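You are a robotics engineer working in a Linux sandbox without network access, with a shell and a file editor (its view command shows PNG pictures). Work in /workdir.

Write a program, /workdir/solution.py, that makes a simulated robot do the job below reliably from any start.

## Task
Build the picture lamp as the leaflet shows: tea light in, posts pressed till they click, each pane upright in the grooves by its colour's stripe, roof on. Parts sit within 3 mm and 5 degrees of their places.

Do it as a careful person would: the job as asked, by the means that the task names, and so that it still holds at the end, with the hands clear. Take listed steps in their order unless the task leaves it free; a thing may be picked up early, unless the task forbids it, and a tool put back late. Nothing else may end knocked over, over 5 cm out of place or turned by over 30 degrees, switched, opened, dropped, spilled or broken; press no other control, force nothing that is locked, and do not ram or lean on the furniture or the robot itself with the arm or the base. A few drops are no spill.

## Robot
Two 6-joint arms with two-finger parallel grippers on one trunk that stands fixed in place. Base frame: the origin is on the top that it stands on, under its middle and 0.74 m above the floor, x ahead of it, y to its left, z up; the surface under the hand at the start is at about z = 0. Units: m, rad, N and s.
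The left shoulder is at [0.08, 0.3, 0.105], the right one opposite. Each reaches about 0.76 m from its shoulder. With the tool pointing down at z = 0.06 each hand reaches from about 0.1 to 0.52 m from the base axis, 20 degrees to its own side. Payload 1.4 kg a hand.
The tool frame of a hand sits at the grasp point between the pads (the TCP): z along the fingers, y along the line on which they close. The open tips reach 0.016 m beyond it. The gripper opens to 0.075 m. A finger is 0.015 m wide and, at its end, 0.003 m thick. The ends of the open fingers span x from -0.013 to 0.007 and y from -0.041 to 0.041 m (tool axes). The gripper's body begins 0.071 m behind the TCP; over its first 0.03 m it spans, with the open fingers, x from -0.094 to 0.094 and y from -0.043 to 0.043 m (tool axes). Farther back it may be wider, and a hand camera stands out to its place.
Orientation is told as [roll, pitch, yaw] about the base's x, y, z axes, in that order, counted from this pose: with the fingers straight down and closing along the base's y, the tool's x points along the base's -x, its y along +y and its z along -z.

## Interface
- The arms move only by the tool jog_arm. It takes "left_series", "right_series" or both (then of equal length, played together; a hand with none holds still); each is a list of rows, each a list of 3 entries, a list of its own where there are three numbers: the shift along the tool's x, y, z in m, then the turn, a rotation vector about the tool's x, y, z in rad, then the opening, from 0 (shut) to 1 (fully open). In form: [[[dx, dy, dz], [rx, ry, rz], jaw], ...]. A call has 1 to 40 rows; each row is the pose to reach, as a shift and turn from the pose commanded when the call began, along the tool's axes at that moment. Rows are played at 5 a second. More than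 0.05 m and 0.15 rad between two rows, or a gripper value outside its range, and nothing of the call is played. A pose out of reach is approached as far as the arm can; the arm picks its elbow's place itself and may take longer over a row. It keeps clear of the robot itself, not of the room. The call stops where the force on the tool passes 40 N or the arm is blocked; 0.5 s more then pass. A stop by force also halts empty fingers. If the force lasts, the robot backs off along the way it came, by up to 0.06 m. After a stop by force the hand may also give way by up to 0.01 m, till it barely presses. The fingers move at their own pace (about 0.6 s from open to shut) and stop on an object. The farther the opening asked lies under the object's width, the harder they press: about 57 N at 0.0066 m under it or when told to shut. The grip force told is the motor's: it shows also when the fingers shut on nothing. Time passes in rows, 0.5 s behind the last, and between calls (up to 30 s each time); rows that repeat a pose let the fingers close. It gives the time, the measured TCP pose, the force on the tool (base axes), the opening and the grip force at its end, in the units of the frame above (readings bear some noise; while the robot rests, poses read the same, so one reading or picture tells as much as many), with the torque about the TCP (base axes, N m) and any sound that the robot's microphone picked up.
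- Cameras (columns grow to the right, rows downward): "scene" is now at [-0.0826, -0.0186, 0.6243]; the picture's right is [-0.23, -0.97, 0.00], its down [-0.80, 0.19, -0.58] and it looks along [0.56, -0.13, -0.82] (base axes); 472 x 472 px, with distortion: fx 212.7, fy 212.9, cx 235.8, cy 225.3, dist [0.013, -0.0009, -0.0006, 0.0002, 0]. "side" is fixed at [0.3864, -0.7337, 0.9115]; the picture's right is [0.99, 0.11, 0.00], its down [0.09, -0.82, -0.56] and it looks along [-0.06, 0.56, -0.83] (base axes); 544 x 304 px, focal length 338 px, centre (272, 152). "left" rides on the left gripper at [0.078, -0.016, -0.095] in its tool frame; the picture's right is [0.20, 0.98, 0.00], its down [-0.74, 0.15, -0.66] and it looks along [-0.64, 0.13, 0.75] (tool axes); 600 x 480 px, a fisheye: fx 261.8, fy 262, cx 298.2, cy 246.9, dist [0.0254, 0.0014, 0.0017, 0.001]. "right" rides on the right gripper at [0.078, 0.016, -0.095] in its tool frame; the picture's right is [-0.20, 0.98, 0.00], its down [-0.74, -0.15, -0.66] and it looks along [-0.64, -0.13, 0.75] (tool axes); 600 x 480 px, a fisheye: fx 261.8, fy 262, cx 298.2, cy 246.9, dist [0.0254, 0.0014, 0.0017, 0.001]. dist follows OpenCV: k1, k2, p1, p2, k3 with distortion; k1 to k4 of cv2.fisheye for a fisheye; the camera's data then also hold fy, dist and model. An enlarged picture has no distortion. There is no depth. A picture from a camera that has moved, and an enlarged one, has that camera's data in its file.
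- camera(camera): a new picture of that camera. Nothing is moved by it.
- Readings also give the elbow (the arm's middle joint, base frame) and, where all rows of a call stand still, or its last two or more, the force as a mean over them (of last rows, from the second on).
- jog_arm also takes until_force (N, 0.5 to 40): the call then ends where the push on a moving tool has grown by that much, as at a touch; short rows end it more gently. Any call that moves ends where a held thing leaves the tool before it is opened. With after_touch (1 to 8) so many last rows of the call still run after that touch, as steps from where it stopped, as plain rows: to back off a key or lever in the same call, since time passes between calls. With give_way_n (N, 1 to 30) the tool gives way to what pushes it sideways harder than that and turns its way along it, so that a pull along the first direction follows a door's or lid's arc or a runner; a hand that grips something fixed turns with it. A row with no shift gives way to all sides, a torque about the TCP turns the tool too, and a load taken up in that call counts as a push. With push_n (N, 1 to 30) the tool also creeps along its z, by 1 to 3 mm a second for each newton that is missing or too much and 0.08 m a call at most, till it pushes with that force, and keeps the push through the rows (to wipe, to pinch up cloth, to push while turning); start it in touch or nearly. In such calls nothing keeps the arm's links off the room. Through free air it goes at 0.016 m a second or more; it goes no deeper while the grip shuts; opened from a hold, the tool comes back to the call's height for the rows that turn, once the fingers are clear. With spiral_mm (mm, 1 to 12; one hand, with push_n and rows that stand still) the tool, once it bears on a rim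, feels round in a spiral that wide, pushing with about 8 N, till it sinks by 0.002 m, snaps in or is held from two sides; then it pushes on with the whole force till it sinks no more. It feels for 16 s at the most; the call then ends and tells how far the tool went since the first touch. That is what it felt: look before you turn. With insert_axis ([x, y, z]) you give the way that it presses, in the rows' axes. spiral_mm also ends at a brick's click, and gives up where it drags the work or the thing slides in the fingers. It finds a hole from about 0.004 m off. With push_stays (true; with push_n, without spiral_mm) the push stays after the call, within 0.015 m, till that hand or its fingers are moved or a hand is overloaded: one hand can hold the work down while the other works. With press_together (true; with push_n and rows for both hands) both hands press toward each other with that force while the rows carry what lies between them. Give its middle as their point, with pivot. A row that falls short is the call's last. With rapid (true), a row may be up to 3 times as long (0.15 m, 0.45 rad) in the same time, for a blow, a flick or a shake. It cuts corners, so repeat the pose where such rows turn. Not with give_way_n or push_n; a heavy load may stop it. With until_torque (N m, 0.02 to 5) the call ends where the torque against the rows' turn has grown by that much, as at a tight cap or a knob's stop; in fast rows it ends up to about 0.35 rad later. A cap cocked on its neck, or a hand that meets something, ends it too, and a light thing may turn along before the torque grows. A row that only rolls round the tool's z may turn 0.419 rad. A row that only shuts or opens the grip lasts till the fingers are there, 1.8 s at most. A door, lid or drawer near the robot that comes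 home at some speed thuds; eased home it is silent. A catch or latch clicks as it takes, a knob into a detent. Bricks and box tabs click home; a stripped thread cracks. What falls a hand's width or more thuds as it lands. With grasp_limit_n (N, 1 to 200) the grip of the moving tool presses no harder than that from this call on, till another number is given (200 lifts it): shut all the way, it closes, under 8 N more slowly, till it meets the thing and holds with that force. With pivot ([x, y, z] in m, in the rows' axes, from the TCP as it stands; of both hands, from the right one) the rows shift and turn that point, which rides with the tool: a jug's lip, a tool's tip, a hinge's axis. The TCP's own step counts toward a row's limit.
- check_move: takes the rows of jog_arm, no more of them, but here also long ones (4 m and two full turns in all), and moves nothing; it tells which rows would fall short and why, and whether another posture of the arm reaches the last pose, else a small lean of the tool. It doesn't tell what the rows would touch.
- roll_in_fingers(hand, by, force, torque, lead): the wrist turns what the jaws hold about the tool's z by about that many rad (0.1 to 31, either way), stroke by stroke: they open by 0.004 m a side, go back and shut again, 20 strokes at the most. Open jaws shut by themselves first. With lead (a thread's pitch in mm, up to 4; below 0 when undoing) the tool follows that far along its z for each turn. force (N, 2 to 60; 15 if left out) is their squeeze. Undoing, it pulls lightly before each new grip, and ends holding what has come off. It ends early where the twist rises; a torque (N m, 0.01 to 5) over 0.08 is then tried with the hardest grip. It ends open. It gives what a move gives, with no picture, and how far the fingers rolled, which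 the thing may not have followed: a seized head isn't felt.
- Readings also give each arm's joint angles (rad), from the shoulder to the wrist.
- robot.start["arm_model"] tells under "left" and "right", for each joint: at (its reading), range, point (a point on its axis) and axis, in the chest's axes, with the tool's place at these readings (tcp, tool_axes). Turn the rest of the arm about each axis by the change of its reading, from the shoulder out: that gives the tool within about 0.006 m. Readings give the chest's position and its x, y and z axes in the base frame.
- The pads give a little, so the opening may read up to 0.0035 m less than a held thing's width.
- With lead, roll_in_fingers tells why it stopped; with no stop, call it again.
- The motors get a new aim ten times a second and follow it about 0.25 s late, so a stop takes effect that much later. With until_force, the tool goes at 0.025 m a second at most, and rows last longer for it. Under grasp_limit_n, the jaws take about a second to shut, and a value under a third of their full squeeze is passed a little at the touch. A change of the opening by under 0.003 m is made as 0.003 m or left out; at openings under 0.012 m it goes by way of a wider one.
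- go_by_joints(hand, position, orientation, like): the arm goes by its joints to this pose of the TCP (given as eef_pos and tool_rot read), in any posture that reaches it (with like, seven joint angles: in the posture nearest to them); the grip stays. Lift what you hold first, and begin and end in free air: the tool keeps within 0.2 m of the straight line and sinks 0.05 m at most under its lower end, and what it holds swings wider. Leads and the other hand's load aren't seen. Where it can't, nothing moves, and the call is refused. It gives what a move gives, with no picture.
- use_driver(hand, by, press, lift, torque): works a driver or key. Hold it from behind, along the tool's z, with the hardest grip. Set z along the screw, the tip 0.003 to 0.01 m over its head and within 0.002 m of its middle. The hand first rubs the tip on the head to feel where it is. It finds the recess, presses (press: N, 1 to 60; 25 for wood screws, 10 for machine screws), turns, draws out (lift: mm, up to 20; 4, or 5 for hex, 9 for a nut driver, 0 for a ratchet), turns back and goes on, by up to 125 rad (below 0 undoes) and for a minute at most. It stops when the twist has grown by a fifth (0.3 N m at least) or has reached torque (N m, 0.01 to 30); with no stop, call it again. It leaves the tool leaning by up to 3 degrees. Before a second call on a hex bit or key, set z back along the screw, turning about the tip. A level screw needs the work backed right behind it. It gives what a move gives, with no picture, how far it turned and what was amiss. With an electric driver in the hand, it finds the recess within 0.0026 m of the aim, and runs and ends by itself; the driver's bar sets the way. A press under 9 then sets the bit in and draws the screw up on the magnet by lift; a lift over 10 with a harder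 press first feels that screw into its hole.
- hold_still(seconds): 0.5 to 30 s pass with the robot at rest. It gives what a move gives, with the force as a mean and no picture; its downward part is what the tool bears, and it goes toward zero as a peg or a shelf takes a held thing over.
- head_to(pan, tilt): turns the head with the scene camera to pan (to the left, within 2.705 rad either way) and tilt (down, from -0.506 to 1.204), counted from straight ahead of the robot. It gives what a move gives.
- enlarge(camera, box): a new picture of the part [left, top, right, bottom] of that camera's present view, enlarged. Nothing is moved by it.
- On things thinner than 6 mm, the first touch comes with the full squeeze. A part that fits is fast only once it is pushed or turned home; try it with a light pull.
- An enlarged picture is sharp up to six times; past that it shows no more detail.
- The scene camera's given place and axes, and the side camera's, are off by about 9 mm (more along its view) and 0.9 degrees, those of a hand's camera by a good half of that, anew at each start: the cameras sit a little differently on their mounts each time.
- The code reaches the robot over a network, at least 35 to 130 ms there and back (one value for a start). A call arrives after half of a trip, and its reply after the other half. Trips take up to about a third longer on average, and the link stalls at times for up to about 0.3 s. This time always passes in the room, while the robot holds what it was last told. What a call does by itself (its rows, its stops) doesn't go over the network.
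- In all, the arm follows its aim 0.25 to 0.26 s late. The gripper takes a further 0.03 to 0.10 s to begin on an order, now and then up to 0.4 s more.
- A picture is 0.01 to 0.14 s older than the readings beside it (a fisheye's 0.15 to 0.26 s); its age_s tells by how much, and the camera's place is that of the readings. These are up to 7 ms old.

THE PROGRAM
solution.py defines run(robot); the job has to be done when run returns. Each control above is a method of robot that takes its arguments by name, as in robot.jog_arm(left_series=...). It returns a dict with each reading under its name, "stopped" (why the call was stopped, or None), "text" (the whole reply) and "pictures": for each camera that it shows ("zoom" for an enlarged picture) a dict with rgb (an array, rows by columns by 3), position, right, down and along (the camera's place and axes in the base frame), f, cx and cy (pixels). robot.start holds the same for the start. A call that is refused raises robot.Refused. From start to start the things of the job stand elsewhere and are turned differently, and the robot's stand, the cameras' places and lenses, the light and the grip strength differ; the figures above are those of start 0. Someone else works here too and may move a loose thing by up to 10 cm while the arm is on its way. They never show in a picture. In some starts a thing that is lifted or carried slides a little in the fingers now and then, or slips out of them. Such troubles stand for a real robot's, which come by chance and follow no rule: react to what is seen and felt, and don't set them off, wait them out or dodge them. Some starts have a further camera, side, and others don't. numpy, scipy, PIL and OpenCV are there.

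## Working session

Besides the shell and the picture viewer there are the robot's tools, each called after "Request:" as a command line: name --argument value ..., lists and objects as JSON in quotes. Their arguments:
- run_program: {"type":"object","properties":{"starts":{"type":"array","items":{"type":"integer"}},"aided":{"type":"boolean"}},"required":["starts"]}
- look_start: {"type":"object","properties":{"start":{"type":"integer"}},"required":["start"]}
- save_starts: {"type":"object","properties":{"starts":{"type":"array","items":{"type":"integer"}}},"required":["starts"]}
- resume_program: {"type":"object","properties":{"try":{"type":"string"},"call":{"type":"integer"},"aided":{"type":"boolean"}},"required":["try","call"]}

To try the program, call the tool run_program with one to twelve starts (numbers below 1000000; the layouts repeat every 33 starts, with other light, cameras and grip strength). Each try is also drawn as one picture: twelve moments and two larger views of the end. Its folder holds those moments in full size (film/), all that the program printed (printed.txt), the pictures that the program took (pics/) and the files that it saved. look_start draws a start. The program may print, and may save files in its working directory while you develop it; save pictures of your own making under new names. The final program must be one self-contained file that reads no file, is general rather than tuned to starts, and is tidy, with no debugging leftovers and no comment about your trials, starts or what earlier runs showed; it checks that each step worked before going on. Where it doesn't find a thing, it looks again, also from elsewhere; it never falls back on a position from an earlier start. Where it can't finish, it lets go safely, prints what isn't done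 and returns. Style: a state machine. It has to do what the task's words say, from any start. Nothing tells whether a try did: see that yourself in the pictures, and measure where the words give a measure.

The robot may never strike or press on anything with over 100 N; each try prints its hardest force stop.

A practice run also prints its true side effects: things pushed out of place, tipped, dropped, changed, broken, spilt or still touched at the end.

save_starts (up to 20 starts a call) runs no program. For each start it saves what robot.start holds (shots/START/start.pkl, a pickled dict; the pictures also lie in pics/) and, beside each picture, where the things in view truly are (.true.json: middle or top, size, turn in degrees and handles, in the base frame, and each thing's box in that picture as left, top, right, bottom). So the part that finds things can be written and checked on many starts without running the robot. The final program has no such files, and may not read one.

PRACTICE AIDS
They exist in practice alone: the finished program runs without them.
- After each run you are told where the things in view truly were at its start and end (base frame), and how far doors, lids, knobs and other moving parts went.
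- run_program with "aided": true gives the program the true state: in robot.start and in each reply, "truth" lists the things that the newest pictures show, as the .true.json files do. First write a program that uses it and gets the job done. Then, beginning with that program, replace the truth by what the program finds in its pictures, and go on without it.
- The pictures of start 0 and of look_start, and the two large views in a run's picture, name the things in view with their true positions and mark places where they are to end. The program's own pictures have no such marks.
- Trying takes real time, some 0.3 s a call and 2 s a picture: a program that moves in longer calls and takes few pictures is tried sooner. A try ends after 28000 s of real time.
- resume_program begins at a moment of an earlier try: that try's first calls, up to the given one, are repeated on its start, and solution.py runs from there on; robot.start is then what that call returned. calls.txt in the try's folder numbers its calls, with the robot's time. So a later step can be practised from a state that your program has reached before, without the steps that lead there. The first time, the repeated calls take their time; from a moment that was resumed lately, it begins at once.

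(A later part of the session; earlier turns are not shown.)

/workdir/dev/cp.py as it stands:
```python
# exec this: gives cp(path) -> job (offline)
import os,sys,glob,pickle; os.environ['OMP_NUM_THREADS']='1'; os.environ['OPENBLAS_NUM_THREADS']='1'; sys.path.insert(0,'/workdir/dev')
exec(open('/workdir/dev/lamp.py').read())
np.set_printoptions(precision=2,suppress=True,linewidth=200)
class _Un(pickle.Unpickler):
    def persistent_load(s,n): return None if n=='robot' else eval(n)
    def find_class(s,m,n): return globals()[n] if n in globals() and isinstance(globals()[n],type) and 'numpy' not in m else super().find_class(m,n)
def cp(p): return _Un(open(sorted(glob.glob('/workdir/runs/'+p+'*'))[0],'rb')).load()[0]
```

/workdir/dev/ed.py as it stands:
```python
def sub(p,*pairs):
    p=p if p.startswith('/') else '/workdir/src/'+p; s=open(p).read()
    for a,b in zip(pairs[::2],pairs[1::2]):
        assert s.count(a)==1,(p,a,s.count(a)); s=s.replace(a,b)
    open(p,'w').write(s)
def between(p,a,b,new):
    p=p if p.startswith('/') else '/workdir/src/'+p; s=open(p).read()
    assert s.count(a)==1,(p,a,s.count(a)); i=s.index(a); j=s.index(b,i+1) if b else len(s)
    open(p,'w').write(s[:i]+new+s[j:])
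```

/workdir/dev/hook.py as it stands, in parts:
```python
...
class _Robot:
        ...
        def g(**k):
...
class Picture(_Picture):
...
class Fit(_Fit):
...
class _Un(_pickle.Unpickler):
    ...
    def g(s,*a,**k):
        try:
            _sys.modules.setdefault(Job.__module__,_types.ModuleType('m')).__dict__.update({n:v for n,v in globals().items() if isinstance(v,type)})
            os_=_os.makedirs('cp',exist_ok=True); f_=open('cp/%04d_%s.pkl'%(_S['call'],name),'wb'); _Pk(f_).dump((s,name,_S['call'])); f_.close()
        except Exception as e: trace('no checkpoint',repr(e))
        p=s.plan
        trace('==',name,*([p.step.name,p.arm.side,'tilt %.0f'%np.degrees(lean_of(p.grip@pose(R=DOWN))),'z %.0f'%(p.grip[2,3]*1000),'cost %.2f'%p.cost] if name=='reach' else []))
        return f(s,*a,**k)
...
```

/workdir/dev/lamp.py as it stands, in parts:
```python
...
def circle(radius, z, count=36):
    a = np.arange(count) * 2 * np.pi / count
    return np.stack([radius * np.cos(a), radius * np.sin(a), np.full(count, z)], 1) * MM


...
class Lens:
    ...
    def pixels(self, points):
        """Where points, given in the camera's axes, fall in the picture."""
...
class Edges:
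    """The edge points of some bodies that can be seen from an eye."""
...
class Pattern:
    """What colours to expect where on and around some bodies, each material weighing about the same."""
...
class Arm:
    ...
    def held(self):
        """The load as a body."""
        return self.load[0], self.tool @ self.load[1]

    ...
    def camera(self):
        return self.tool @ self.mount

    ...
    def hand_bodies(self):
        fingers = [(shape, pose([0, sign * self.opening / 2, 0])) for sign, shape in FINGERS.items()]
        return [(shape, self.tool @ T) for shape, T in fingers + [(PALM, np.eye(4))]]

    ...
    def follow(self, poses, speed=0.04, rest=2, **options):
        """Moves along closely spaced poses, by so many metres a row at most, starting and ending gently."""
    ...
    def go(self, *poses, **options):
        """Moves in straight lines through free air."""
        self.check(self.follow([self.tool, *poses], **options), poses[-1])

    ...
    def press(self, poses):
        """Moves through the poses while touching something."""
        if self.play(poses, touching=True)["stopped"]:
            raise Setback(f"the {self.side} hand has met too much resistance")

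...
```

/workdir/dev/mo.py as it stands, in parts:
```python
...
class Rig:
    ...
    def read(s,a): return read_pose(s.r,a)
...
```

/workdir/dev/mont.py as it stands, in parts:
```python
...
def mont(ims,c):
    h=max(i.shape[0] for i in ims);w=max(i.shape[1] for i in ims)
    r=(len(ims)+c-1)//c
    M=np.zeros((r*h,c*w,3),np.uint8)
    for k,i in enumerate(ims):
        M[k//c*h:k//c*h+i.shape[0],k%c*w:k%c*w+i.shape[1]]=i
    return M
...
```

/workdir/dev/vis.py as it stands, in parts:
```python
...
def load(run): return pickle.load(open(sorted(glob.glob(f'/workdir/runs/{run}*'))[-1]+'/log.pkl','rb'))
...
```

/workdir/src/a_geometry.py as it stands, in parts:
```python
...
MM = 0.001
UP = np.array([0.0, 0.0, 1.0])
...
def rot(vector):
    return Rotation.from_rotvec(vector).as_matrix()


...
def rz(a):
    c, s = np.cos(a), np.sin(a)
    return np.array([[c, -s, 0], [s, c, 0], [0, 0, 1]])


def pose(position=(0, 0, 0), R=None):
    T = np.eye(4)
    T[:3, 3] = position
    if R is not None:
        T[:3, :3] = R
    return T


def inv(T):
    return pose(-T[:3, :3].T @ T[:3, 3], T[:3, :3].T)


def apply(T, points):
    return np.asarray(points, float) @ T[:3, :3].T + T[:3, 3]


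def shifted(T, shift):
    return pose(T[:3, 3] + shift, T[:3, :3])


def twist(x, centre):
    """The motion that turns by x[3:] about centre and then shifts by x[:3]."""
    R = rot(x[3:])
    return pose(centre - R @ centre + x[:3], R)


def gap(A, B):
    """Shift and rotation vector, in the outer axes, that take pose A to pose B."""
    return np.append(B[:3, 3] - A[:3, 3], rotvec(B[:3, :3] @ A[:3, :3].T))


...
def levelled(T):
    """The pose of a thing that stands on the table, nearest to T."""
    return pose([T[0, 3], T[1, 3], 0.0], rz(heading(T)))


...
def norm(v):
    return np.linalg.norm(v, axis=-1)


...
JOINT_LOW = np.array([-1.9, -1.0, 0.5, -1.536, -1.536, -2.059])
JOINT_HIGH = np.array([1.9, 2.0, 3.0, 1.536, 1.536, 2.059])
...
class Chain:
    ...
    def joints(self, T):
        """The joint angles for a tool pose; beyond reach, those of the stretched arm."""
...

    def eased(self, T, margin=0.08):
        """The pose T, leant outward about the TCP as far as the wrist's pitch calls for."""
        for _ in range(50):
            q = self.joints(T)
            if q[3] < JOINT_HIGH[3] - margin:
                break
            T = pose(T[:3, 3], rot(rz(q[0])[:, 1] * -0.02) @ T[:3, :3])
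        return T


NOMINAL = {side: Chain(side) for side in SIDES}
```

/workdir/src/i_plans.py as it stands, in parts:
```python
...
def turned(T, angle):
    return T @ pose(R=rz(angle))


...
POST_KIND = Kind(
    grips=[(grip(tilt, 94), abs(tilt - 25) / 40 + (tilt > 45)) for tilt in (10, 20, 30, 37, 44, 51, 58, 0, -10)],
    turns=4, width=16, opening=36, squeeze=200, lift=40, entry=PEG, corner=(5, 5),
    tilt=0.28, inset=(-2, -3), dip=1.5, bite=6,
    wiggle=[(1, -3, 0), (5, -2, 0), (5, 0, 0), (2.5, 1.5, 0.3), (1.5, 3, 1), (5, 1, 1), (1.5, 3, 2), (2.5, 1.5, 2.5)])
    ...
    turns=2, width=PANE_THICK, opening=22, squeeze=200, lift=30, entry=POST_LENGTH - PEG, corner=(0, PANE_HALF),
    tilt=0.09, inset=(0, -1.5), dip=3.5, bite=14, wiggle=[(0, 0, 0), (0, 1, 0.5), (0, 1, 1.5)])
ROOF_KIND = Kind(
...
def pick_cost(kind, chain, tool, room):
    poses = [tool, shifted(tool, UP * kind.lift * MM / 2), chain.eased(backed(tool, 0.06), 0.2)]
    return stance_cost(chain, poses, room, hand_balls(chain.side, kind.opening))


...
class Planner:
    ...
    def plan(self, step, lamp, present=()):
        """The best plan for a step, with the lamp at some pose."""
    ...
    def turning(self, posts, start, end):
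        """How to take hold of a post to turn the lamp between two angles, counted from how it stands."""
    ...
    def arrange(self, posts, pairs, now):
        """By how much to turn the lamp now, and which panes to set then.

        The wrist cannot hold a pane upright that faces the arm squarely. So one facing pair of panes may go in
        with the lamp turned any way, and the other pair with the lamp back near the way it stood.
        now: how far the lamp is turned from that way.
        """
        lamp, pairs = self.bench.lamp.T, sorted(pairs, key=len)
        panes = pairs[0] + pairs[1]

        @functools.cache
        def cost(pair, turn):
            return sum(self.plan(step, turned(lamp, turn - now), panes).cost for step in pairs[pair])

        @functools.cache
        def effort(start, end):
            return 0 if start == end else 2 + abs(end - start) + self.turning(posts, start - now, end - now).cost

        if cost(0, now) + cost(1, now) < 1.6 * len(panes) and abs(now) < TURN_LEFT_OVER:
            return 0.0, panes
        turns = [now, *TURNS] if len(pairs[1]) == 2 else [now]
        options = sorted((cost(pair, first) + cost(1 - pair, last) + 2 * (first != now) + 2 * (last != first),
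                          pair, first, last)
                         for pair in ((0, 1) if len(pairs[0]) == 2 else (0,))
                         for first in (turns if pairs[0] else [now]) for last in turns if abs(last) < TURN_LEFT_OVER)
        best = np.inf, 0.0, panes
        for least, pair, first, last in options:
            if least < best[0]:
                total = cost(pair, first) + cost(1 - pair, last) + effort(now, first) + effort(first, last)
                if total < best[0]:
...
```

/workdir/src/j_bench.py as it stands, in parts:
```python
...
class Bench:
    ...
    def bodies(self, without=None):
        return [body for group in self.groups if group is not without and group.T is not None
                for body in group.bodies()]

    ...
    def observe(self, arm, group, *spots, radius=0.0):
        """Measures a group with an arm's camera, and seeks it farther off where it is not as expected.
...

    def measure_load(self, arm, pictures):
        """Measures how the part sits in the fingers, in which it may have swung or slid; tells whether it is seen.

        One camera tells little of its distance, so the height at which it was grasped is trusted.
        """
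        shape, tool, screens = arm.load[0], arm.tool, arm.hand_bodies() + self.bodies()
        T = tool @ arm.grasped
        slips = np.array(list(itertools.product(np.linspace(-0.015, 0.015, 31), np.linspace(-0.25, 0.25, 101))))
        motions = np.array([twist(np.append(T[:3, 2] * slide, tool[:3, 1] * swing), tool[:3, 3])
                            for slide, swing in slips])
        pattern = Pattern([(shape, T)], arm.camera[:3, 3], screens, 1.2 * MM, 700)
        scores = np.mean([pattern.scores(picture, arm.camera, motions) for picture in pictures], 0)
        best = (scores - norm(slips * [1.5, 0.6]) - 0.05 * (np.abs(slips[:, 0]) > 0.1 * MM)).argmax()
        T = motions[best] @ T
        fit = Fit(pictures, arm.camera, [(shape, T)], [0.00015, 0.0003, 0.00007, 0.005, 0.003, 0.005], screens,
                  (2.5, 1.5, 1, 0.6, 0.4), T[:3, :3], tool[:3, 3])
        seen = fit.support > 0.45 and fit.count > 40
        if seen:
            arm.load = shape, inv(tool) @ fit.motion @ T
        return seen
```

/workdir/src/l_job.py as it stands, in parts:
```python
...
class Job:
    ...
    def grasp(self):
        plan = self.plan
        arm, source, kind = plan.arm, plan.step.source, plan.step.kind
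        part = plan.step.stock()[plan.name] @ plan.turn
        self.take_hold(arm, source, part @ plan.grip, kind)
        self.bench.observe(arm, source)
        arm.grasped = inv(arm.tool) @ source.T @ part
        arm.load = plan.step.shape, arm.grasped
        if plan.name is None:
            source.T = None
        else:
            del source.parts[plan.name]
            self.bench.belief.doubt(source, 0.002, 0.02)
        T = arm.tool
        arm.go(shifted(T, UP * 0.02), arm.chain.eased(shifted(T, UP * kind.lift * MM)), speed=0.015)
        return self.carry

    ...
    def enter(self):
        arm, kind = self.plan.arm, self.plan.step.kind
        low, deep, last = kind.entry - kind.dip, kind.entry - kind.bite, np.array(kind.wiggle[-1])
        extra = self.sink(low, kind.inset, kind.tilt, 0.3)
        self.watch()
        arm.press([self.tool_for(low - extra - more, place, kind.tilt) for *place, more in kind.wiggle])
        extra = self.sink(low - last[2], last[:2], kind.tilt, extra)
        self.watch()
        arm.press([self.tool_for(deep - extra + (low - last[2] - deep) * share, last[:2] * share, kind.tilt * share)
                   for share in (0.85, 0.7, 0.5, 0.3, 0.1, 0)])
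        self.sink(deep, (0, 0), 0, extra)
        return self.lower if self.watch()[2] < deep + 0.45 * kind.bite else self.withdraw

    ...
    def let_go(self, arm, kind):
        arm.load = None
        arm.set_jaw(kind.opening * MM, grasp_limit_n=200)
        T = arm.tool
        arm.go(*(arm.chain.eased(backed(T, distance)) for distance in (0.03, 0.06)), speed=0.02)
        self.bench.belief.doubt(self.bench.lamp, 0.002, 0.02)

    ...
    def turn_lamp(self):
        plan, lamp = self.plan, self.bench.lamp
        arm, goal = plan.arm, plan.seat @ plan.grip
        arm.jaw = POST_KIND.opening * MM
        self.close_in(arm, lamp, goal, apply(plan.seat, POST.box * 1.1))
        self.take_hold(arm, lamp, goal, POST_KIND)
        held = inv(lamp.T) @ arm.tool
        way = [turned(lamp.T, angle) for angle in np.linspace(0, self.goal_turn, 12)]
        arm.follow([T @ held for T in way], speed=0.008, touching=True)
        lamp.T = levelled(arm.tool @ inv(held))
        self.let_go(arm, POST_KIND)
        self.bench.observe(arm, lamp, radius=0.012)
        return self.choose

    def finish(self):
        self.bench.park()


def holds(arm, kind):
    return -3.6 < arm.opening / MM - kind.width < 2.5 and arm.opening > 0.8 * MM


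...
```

View /workdir/out/a.png

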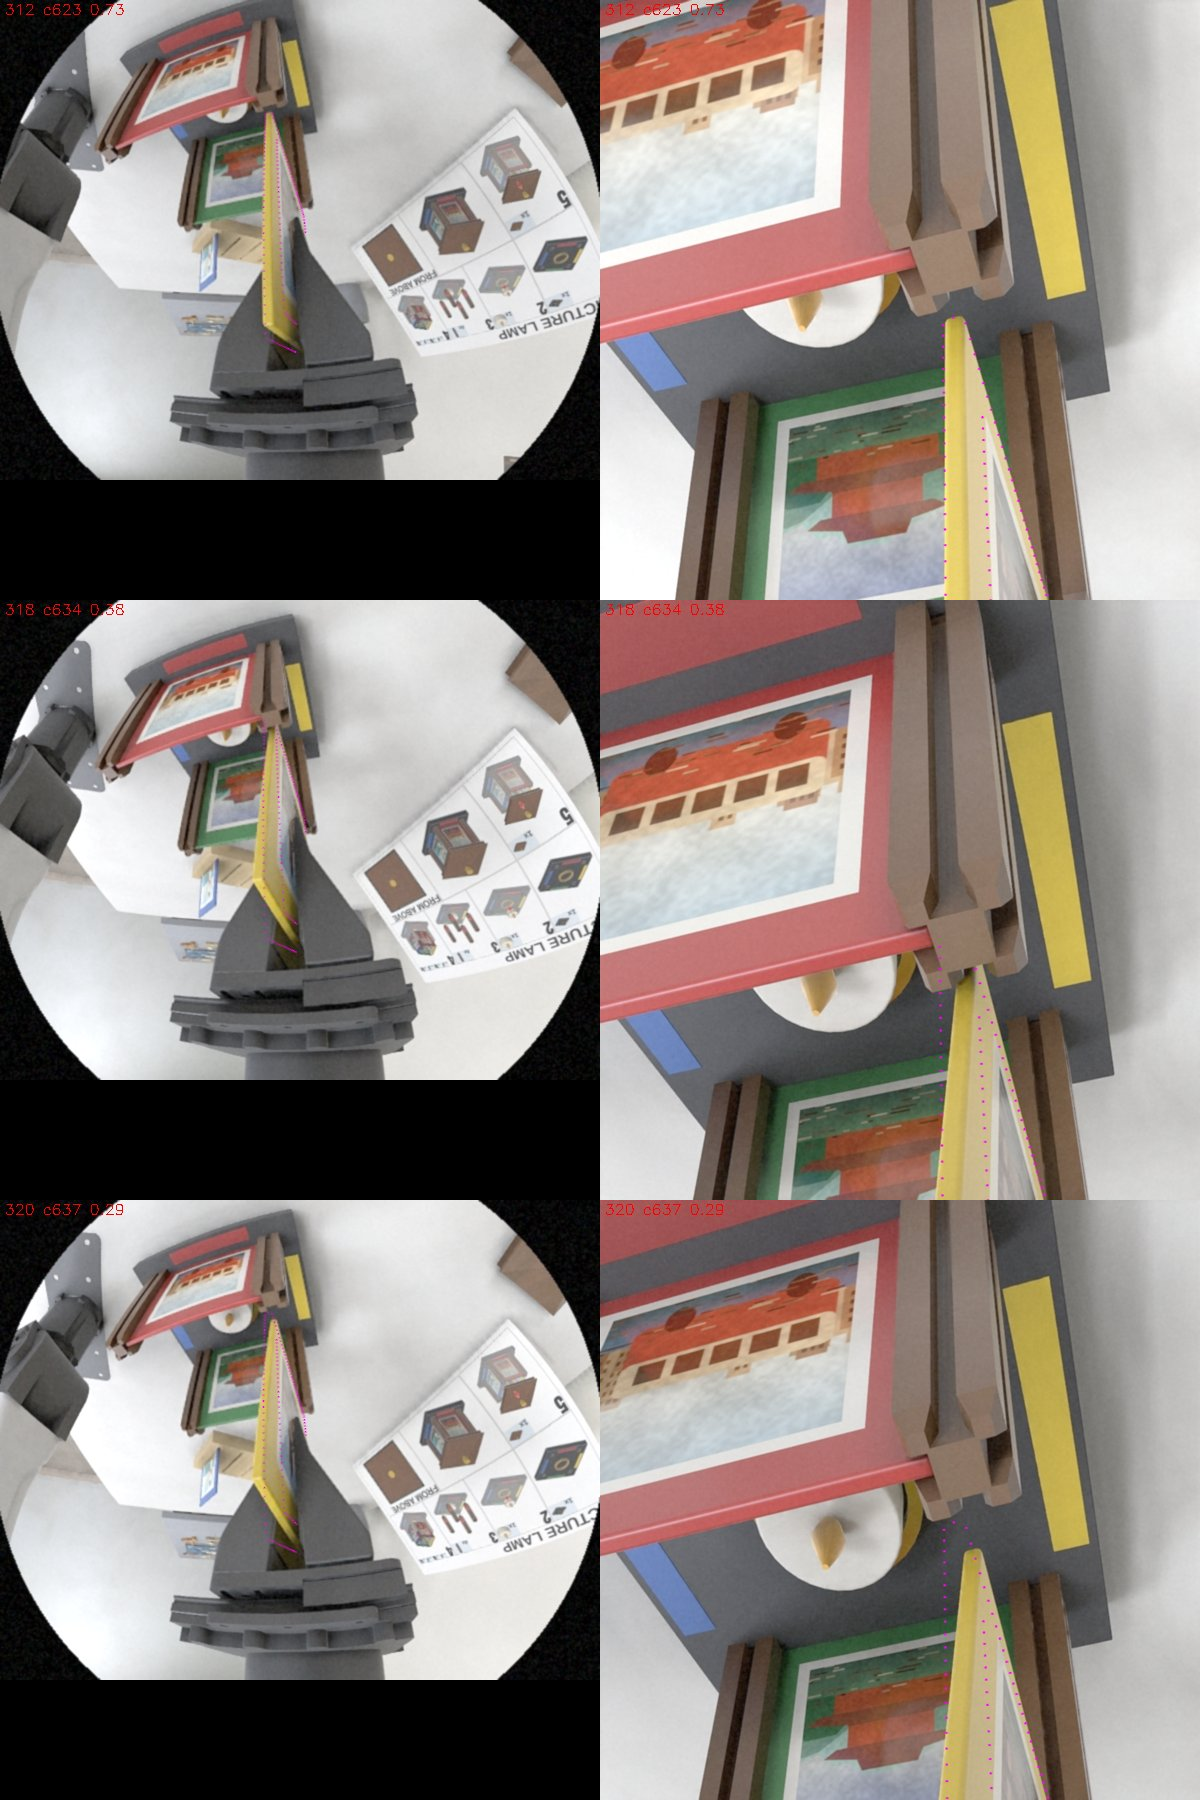

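```bash
cd /workdir && python3 - <<'E'
exec(open('/workdir/dev/ed.py').read())
between('a_geometry.py','    def eased(self','NOMINAL =','''    def eased(self, T, margin=0.08):
        """The pose T, drawn in as far as the reach calls for and leant outward as far as the wrist's pitch does."""
        for _ in range(90):
            q = self.joints(T)
            if q[2] < JOINT_LOW[2] + margin:
                T = shifted(T, rz(q[0])[:, 0] * -0.003)
            elif q[3] > JOINT_HIGH[3] - margin:
                T = pose(T[:3, 3], rot(rz(q[0])[:, 1] * -0.02) @ T[:3, :3])
            else:
                break
        return T


''')
sub('i_plans.py','shifted(tool, UP * kind.lift * MM / 2)','shifted(tool, UP * kind.lift * MM * 0.7)',
'tilt=0.09, inset=(0, -1.5), dip=3.5, bite=14, wiggle=[(0, 0, 0), (0, 1, 0.5), (0, 1, 1.5)])',
'tilt=0.11, inset=(0, -1.8), dip=3, bite=12,\n    wiggle=[(0, 0, 0), (1, 1.5, 0), (-1, 2.5, 0.3), (0.6, 3.2, 0.8), (0, 3.2, 1.6), (0, 3, 2.5)])',
'return 0 if start == end else 2 + abs(end - start) + self.turning(posts, start - now, end - now).cost',
'return 0 if start == end else toll + abs(end - start) / 2 + self.turning(posts, start - now, end - now).cost',
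'''        panes = pairs[0] + pairs[1]
''','''        panes, toll = pairs[0] + pairs[1], 1 + self.failures["turn"]
''',
'< 1.6 * len(panes) and','< 0.8 * len(panes) and',
'+ 2 * (first != now) + 2 * (last != first),','+ toll * (first != now) + toll * (last != first),')
sub('l_job.py','arm.go(shifted(T, UP * 0.02), arm','arm.go(shifted(T, UP * kind.lift * MM * 0.7), arm',
'last[:2] * share, kind.tilt * share)','last[:2] * share ** 0.5, kind.tilt * share)')
between('l_job.py','        held = inv(lamp.T) @ arm.tool','    def finish','''        held = inv(lamp.T) @ arm.tool
        way = [turned(lamp.T, angle) @ held for angle in np.linspace(0, self.goal_turn, 12)]
        arm.follow(way, speed=0.008, touching=True)
        for _ in range(4):
            short, aim = gap(arm.tool, way[-1]) * [1, 1, 0, 0, 0, 1], arm.aim
            if abs(short[5]) > 0.02:
                arm.press([twist(short * share, aim[:3, 3]) @ aim for share in (0.3, 0.6, 0.9, 0.9)])
        lamp.T = levelled(arm.tool @ inv(held))
        arm.press([twist(gap(arm.aim, arm.tool) * share, arm.aim[:3, 3]) @ arm.aim for share in (0.4, 0.8, 0.8)])
        self.let_go(arm, POST_KIND)
        self.failures["turn"] += 0.25
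        self.bench.observe(arm, lamp, radius=0.012)
        return self.choose

''')
between('j_bench.py','    def measure_load',None,'''    def measure_load(self, arm, pictures):
        """Measures how the part sits in the fingers; tells whether it is seen.

        One camera tells little of a part's distance. So the place at which it was grasped is trusted, with the
        part swinging about it, unless the pictures show that it has slid.
        """
        shape, tool, screens = arm.load[0], arm.tool, arm.hand_bodies() + self.bodies()
        T = tool @ arm.grasped
        pattern = Pattern([(shape, T)], arm.camera[:3, 3], screens, 1.2 * MM, 700)

        def ranked(slides, swings, distrust):
            slips = np.array(list(itertools.product(slides, slides, swings)))
            motions = np.array([twist(np.append(np.zeros(3), tool[:3, 1] * swing), tool[:3, 3]) for swing in swings])
            motions = np.tile(motions, (len(slides) ** 2, 1, 1))
            motions[:, :3, 3] += slips[:, :2] @ tool[:3, ::2].T
            scores = np.mean([pattern.scores(picture, arm.camera, motions) for picture in pictures], 0)
            order = np.argsort(norm(slips * distrust) - scores)
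            while len(order):
                yield motions[order[0]] @ T
                order = order[norm((slips[order] - slips[order[0]]) / [0.004, 0.004, 0.05]) > 1]

        def fitted(start, slide, swing):
            fit = Fit(pictures, arm.camera, [(shape, start)], [slide, 0.0003, slide, 0.005, swing, 0.005], screens,
                      (2.5, 1.5, 1, 0.6, 0.4), tool[:3, :3], tool[:3, 3])
            return fit.support * (fit.count > 40), inv(tool) @ fit.motion @ start

        support, seat = fitted(next(ranked([0.0], np.linspace(-0.25, 0.25, 101), 0.5)), 0.0001, 0.003)
        if support < 0.68 and len(pattern.points):
            starts = itertools.islice(ranked(np.linspace(-0.015, 0.015, 21), np.linspace(-0.4, 0.4, 33), [1, 1, 0.05]), 5)
            better, slid = max((fitted(start, 0.002, 0.03) for start in starts), key=lambda result: result[0])
            if better > max(support + 0.12, 0.55):
                support, seat = better, slid
                arm.grasped = slid
        if support > 0.45:
            arm.load = shape, seat
        return support > 0.45
''')
E
python3 dev/build.py dev/aid.py dev/hook.py
cat >> dev/cp.py <<'E'
def raw(run,n):
    data,white=pickle.load(open(f'/workdir/runs/{run}/raw/{n:03d}.pkl','rb')); data=dict(data,rgb=cv2.imdecode(data['rgb'],1)[:,:,::-1].copy()); return Picture(data,white)
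def fitrec(run,n): return pickle.load(open(f'/workdir/runs/{run}/fits/{n:03d}.pkl','rb'))
def six(g): return '[%5.1f %5.1f %5.1f | %4.1f %4.1f %4.1f]'%(*(g[:3]*1000),*np.degrees(g[3:]))
from mont import mont
def draw(pic,cam,bodies,screens=(),text=''):
    im=(np.clip(pic.rgb/1.3,0,1)**0.6*255).astype('u1')[:,:,::-1].copy()
    if bodies:
        e=Edges(bodies,cam[:3,3],screens)
        for q,o in zip(np.clip(pic.pixels(apply(inv(cam),e.points)),-1e4,1e4),e.outline): cv2.circle(im,(int(q[0]*16),int(q[1]*16)),9 if pic.model is None else 3,(255,0,255) if o else (255,255,0),-1,cv2.LINE_AA,4)
    cv2.putText(im,text,(4,14),0,0.5,(0,0,255),1); return im
def save(ims,c=3): cv2.imwrite('/workdir/out/a.png',mont(ims,c))
E
cat > /tmp/a.py <<'E'
exec(open('/workdir/dev/cp.py').read())
import time
j=cp('024_start16/cp/0634_withdraw'); arm=j.plan.arm; ims=[]; g0=arm.grasped
for n in (316,318,320):
    r=fitrec('024_start16',n); pics=[raw('024_start16',k) for k in r['pics']]
    arm.reading=pics[-1].T@inv(arm.given_mount); arm.errors[6:]=0; arm.errors[6:]=gap(arm.tool,r['camera']@inv(arm.mount)); arm.grasped=g0
    t=time.time(); print(n,j.bench.measure_load(arm,pics),six(gap(g0@pose([0,0,.05]),arm.load[1]@pose([0,0,.05]))),arm.grasped is g0,time.time()-t, arm.held[1]@[0,0,.049,1])
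    if n>316: ims+=[draw(p,arm.camera,[arm.held],arm.hand_bodies()+j.bench.bodies()) for p in pics]
save(ims,2)
E
python3 /tmp/a.py
```

```text
316 True [  0.0  -0.2  -0.0 | -0.1 -0.1  0.3] True 0.0379183292388916 [ 0.27 -0.21  0.17  1.  ]
318 True [  1.3   0.0   0.8 |  0.3 -12.9 -0.1] False 0.7964370250701904 [ 0.27 -0.21  0.16  1.  ]
320 True [  1.5   0.5  -8.3 | -0.5 -10.9  0.4] False 0.7190637588500977 [ 0.27 -0.21  0.19  1.  ]
```

View /workdir/out/a.png

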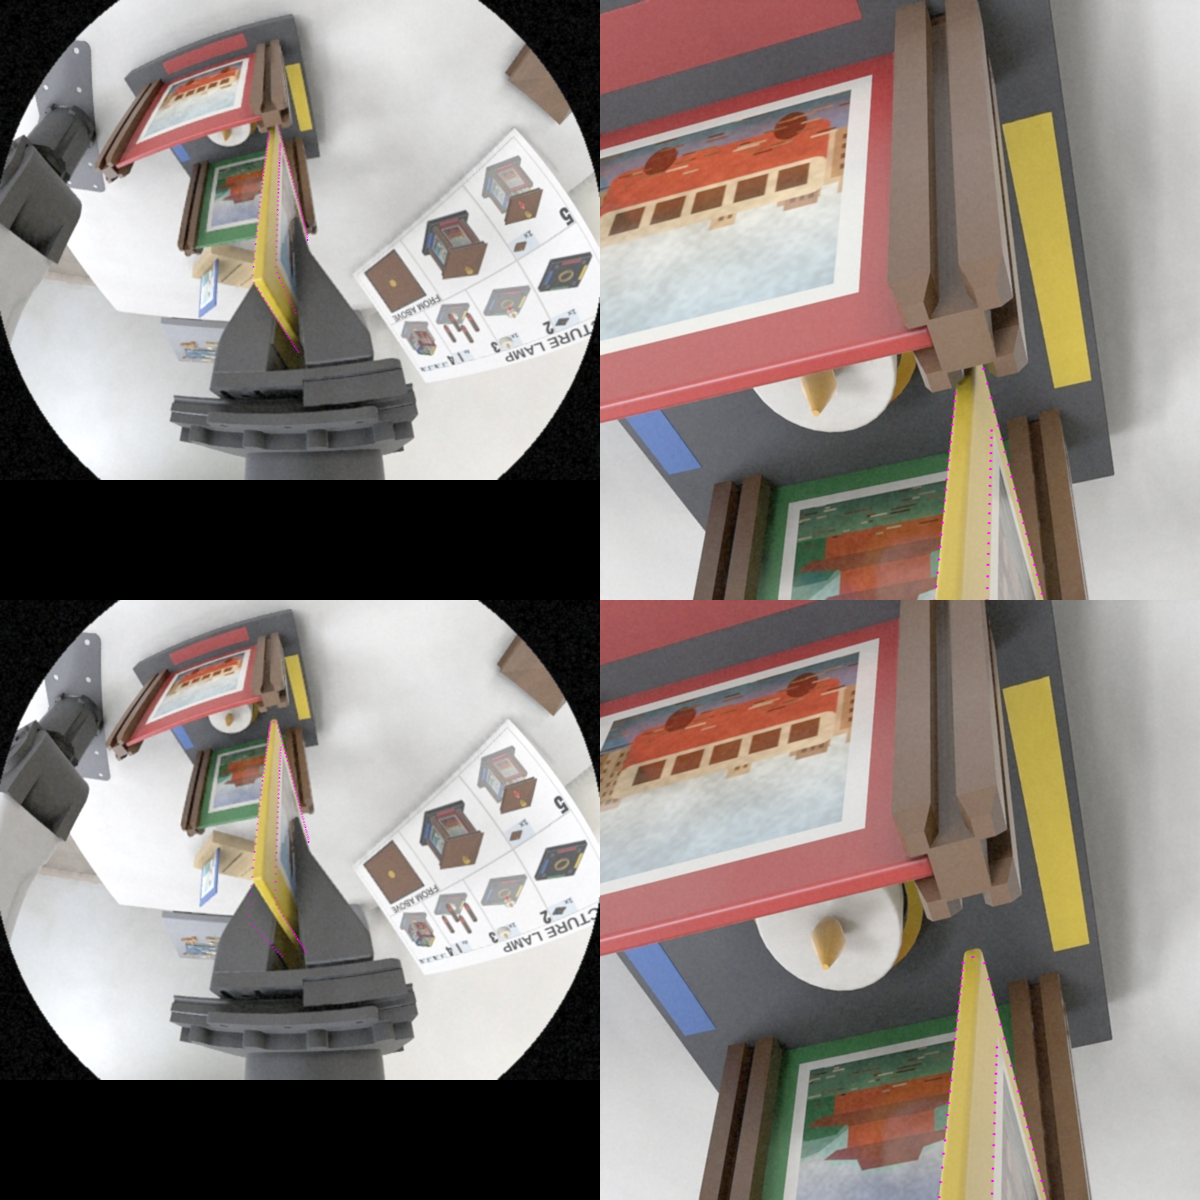

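```bash
cd /workdir && wc -l src/*.py dev/*.py
```

```text
   170 src/a_geometry.py
   145 src/b_shapes.py
   106 src/c_parts.py
   251 src/d_vision.py
   106 src/f_room.py
   176 src/g_arm.py
    79 src/h_world.py
   236 src/i_plans.py
   106 src/j_bench.py
   252 src/l_job.py
    15 dev/aid.py
    57 dev/ba.py
     6 dev/build.py
    20 dev/cp.py
     9 dev/ed.py
    34 dev/errs.py
    17 dev/exp1.py
    23 dev/exp2.py
    16 dev/exp3.py
    45 dev/exp4.py
    58 dev/fingerfit.py
    46 dev/fit_base.py
     8 dev/fits.py
    96 dev/hook.py
    54 dev/kin.py
  1645 dev/lamp.py
    35 dev/meas.py
    88 dev/mo.py
    17 dev/mont.py
    20 dev/plan_all.py
   120 dev/proto.py
    13 dev/raw.py
    12 dev/show.py
    74 dev/study.py
    39 dev/study2.py
    13 dev/summ.py
    26 dev/t.py
    13 dev/truth.py
    21 dev/vis.py
  4267 total
```

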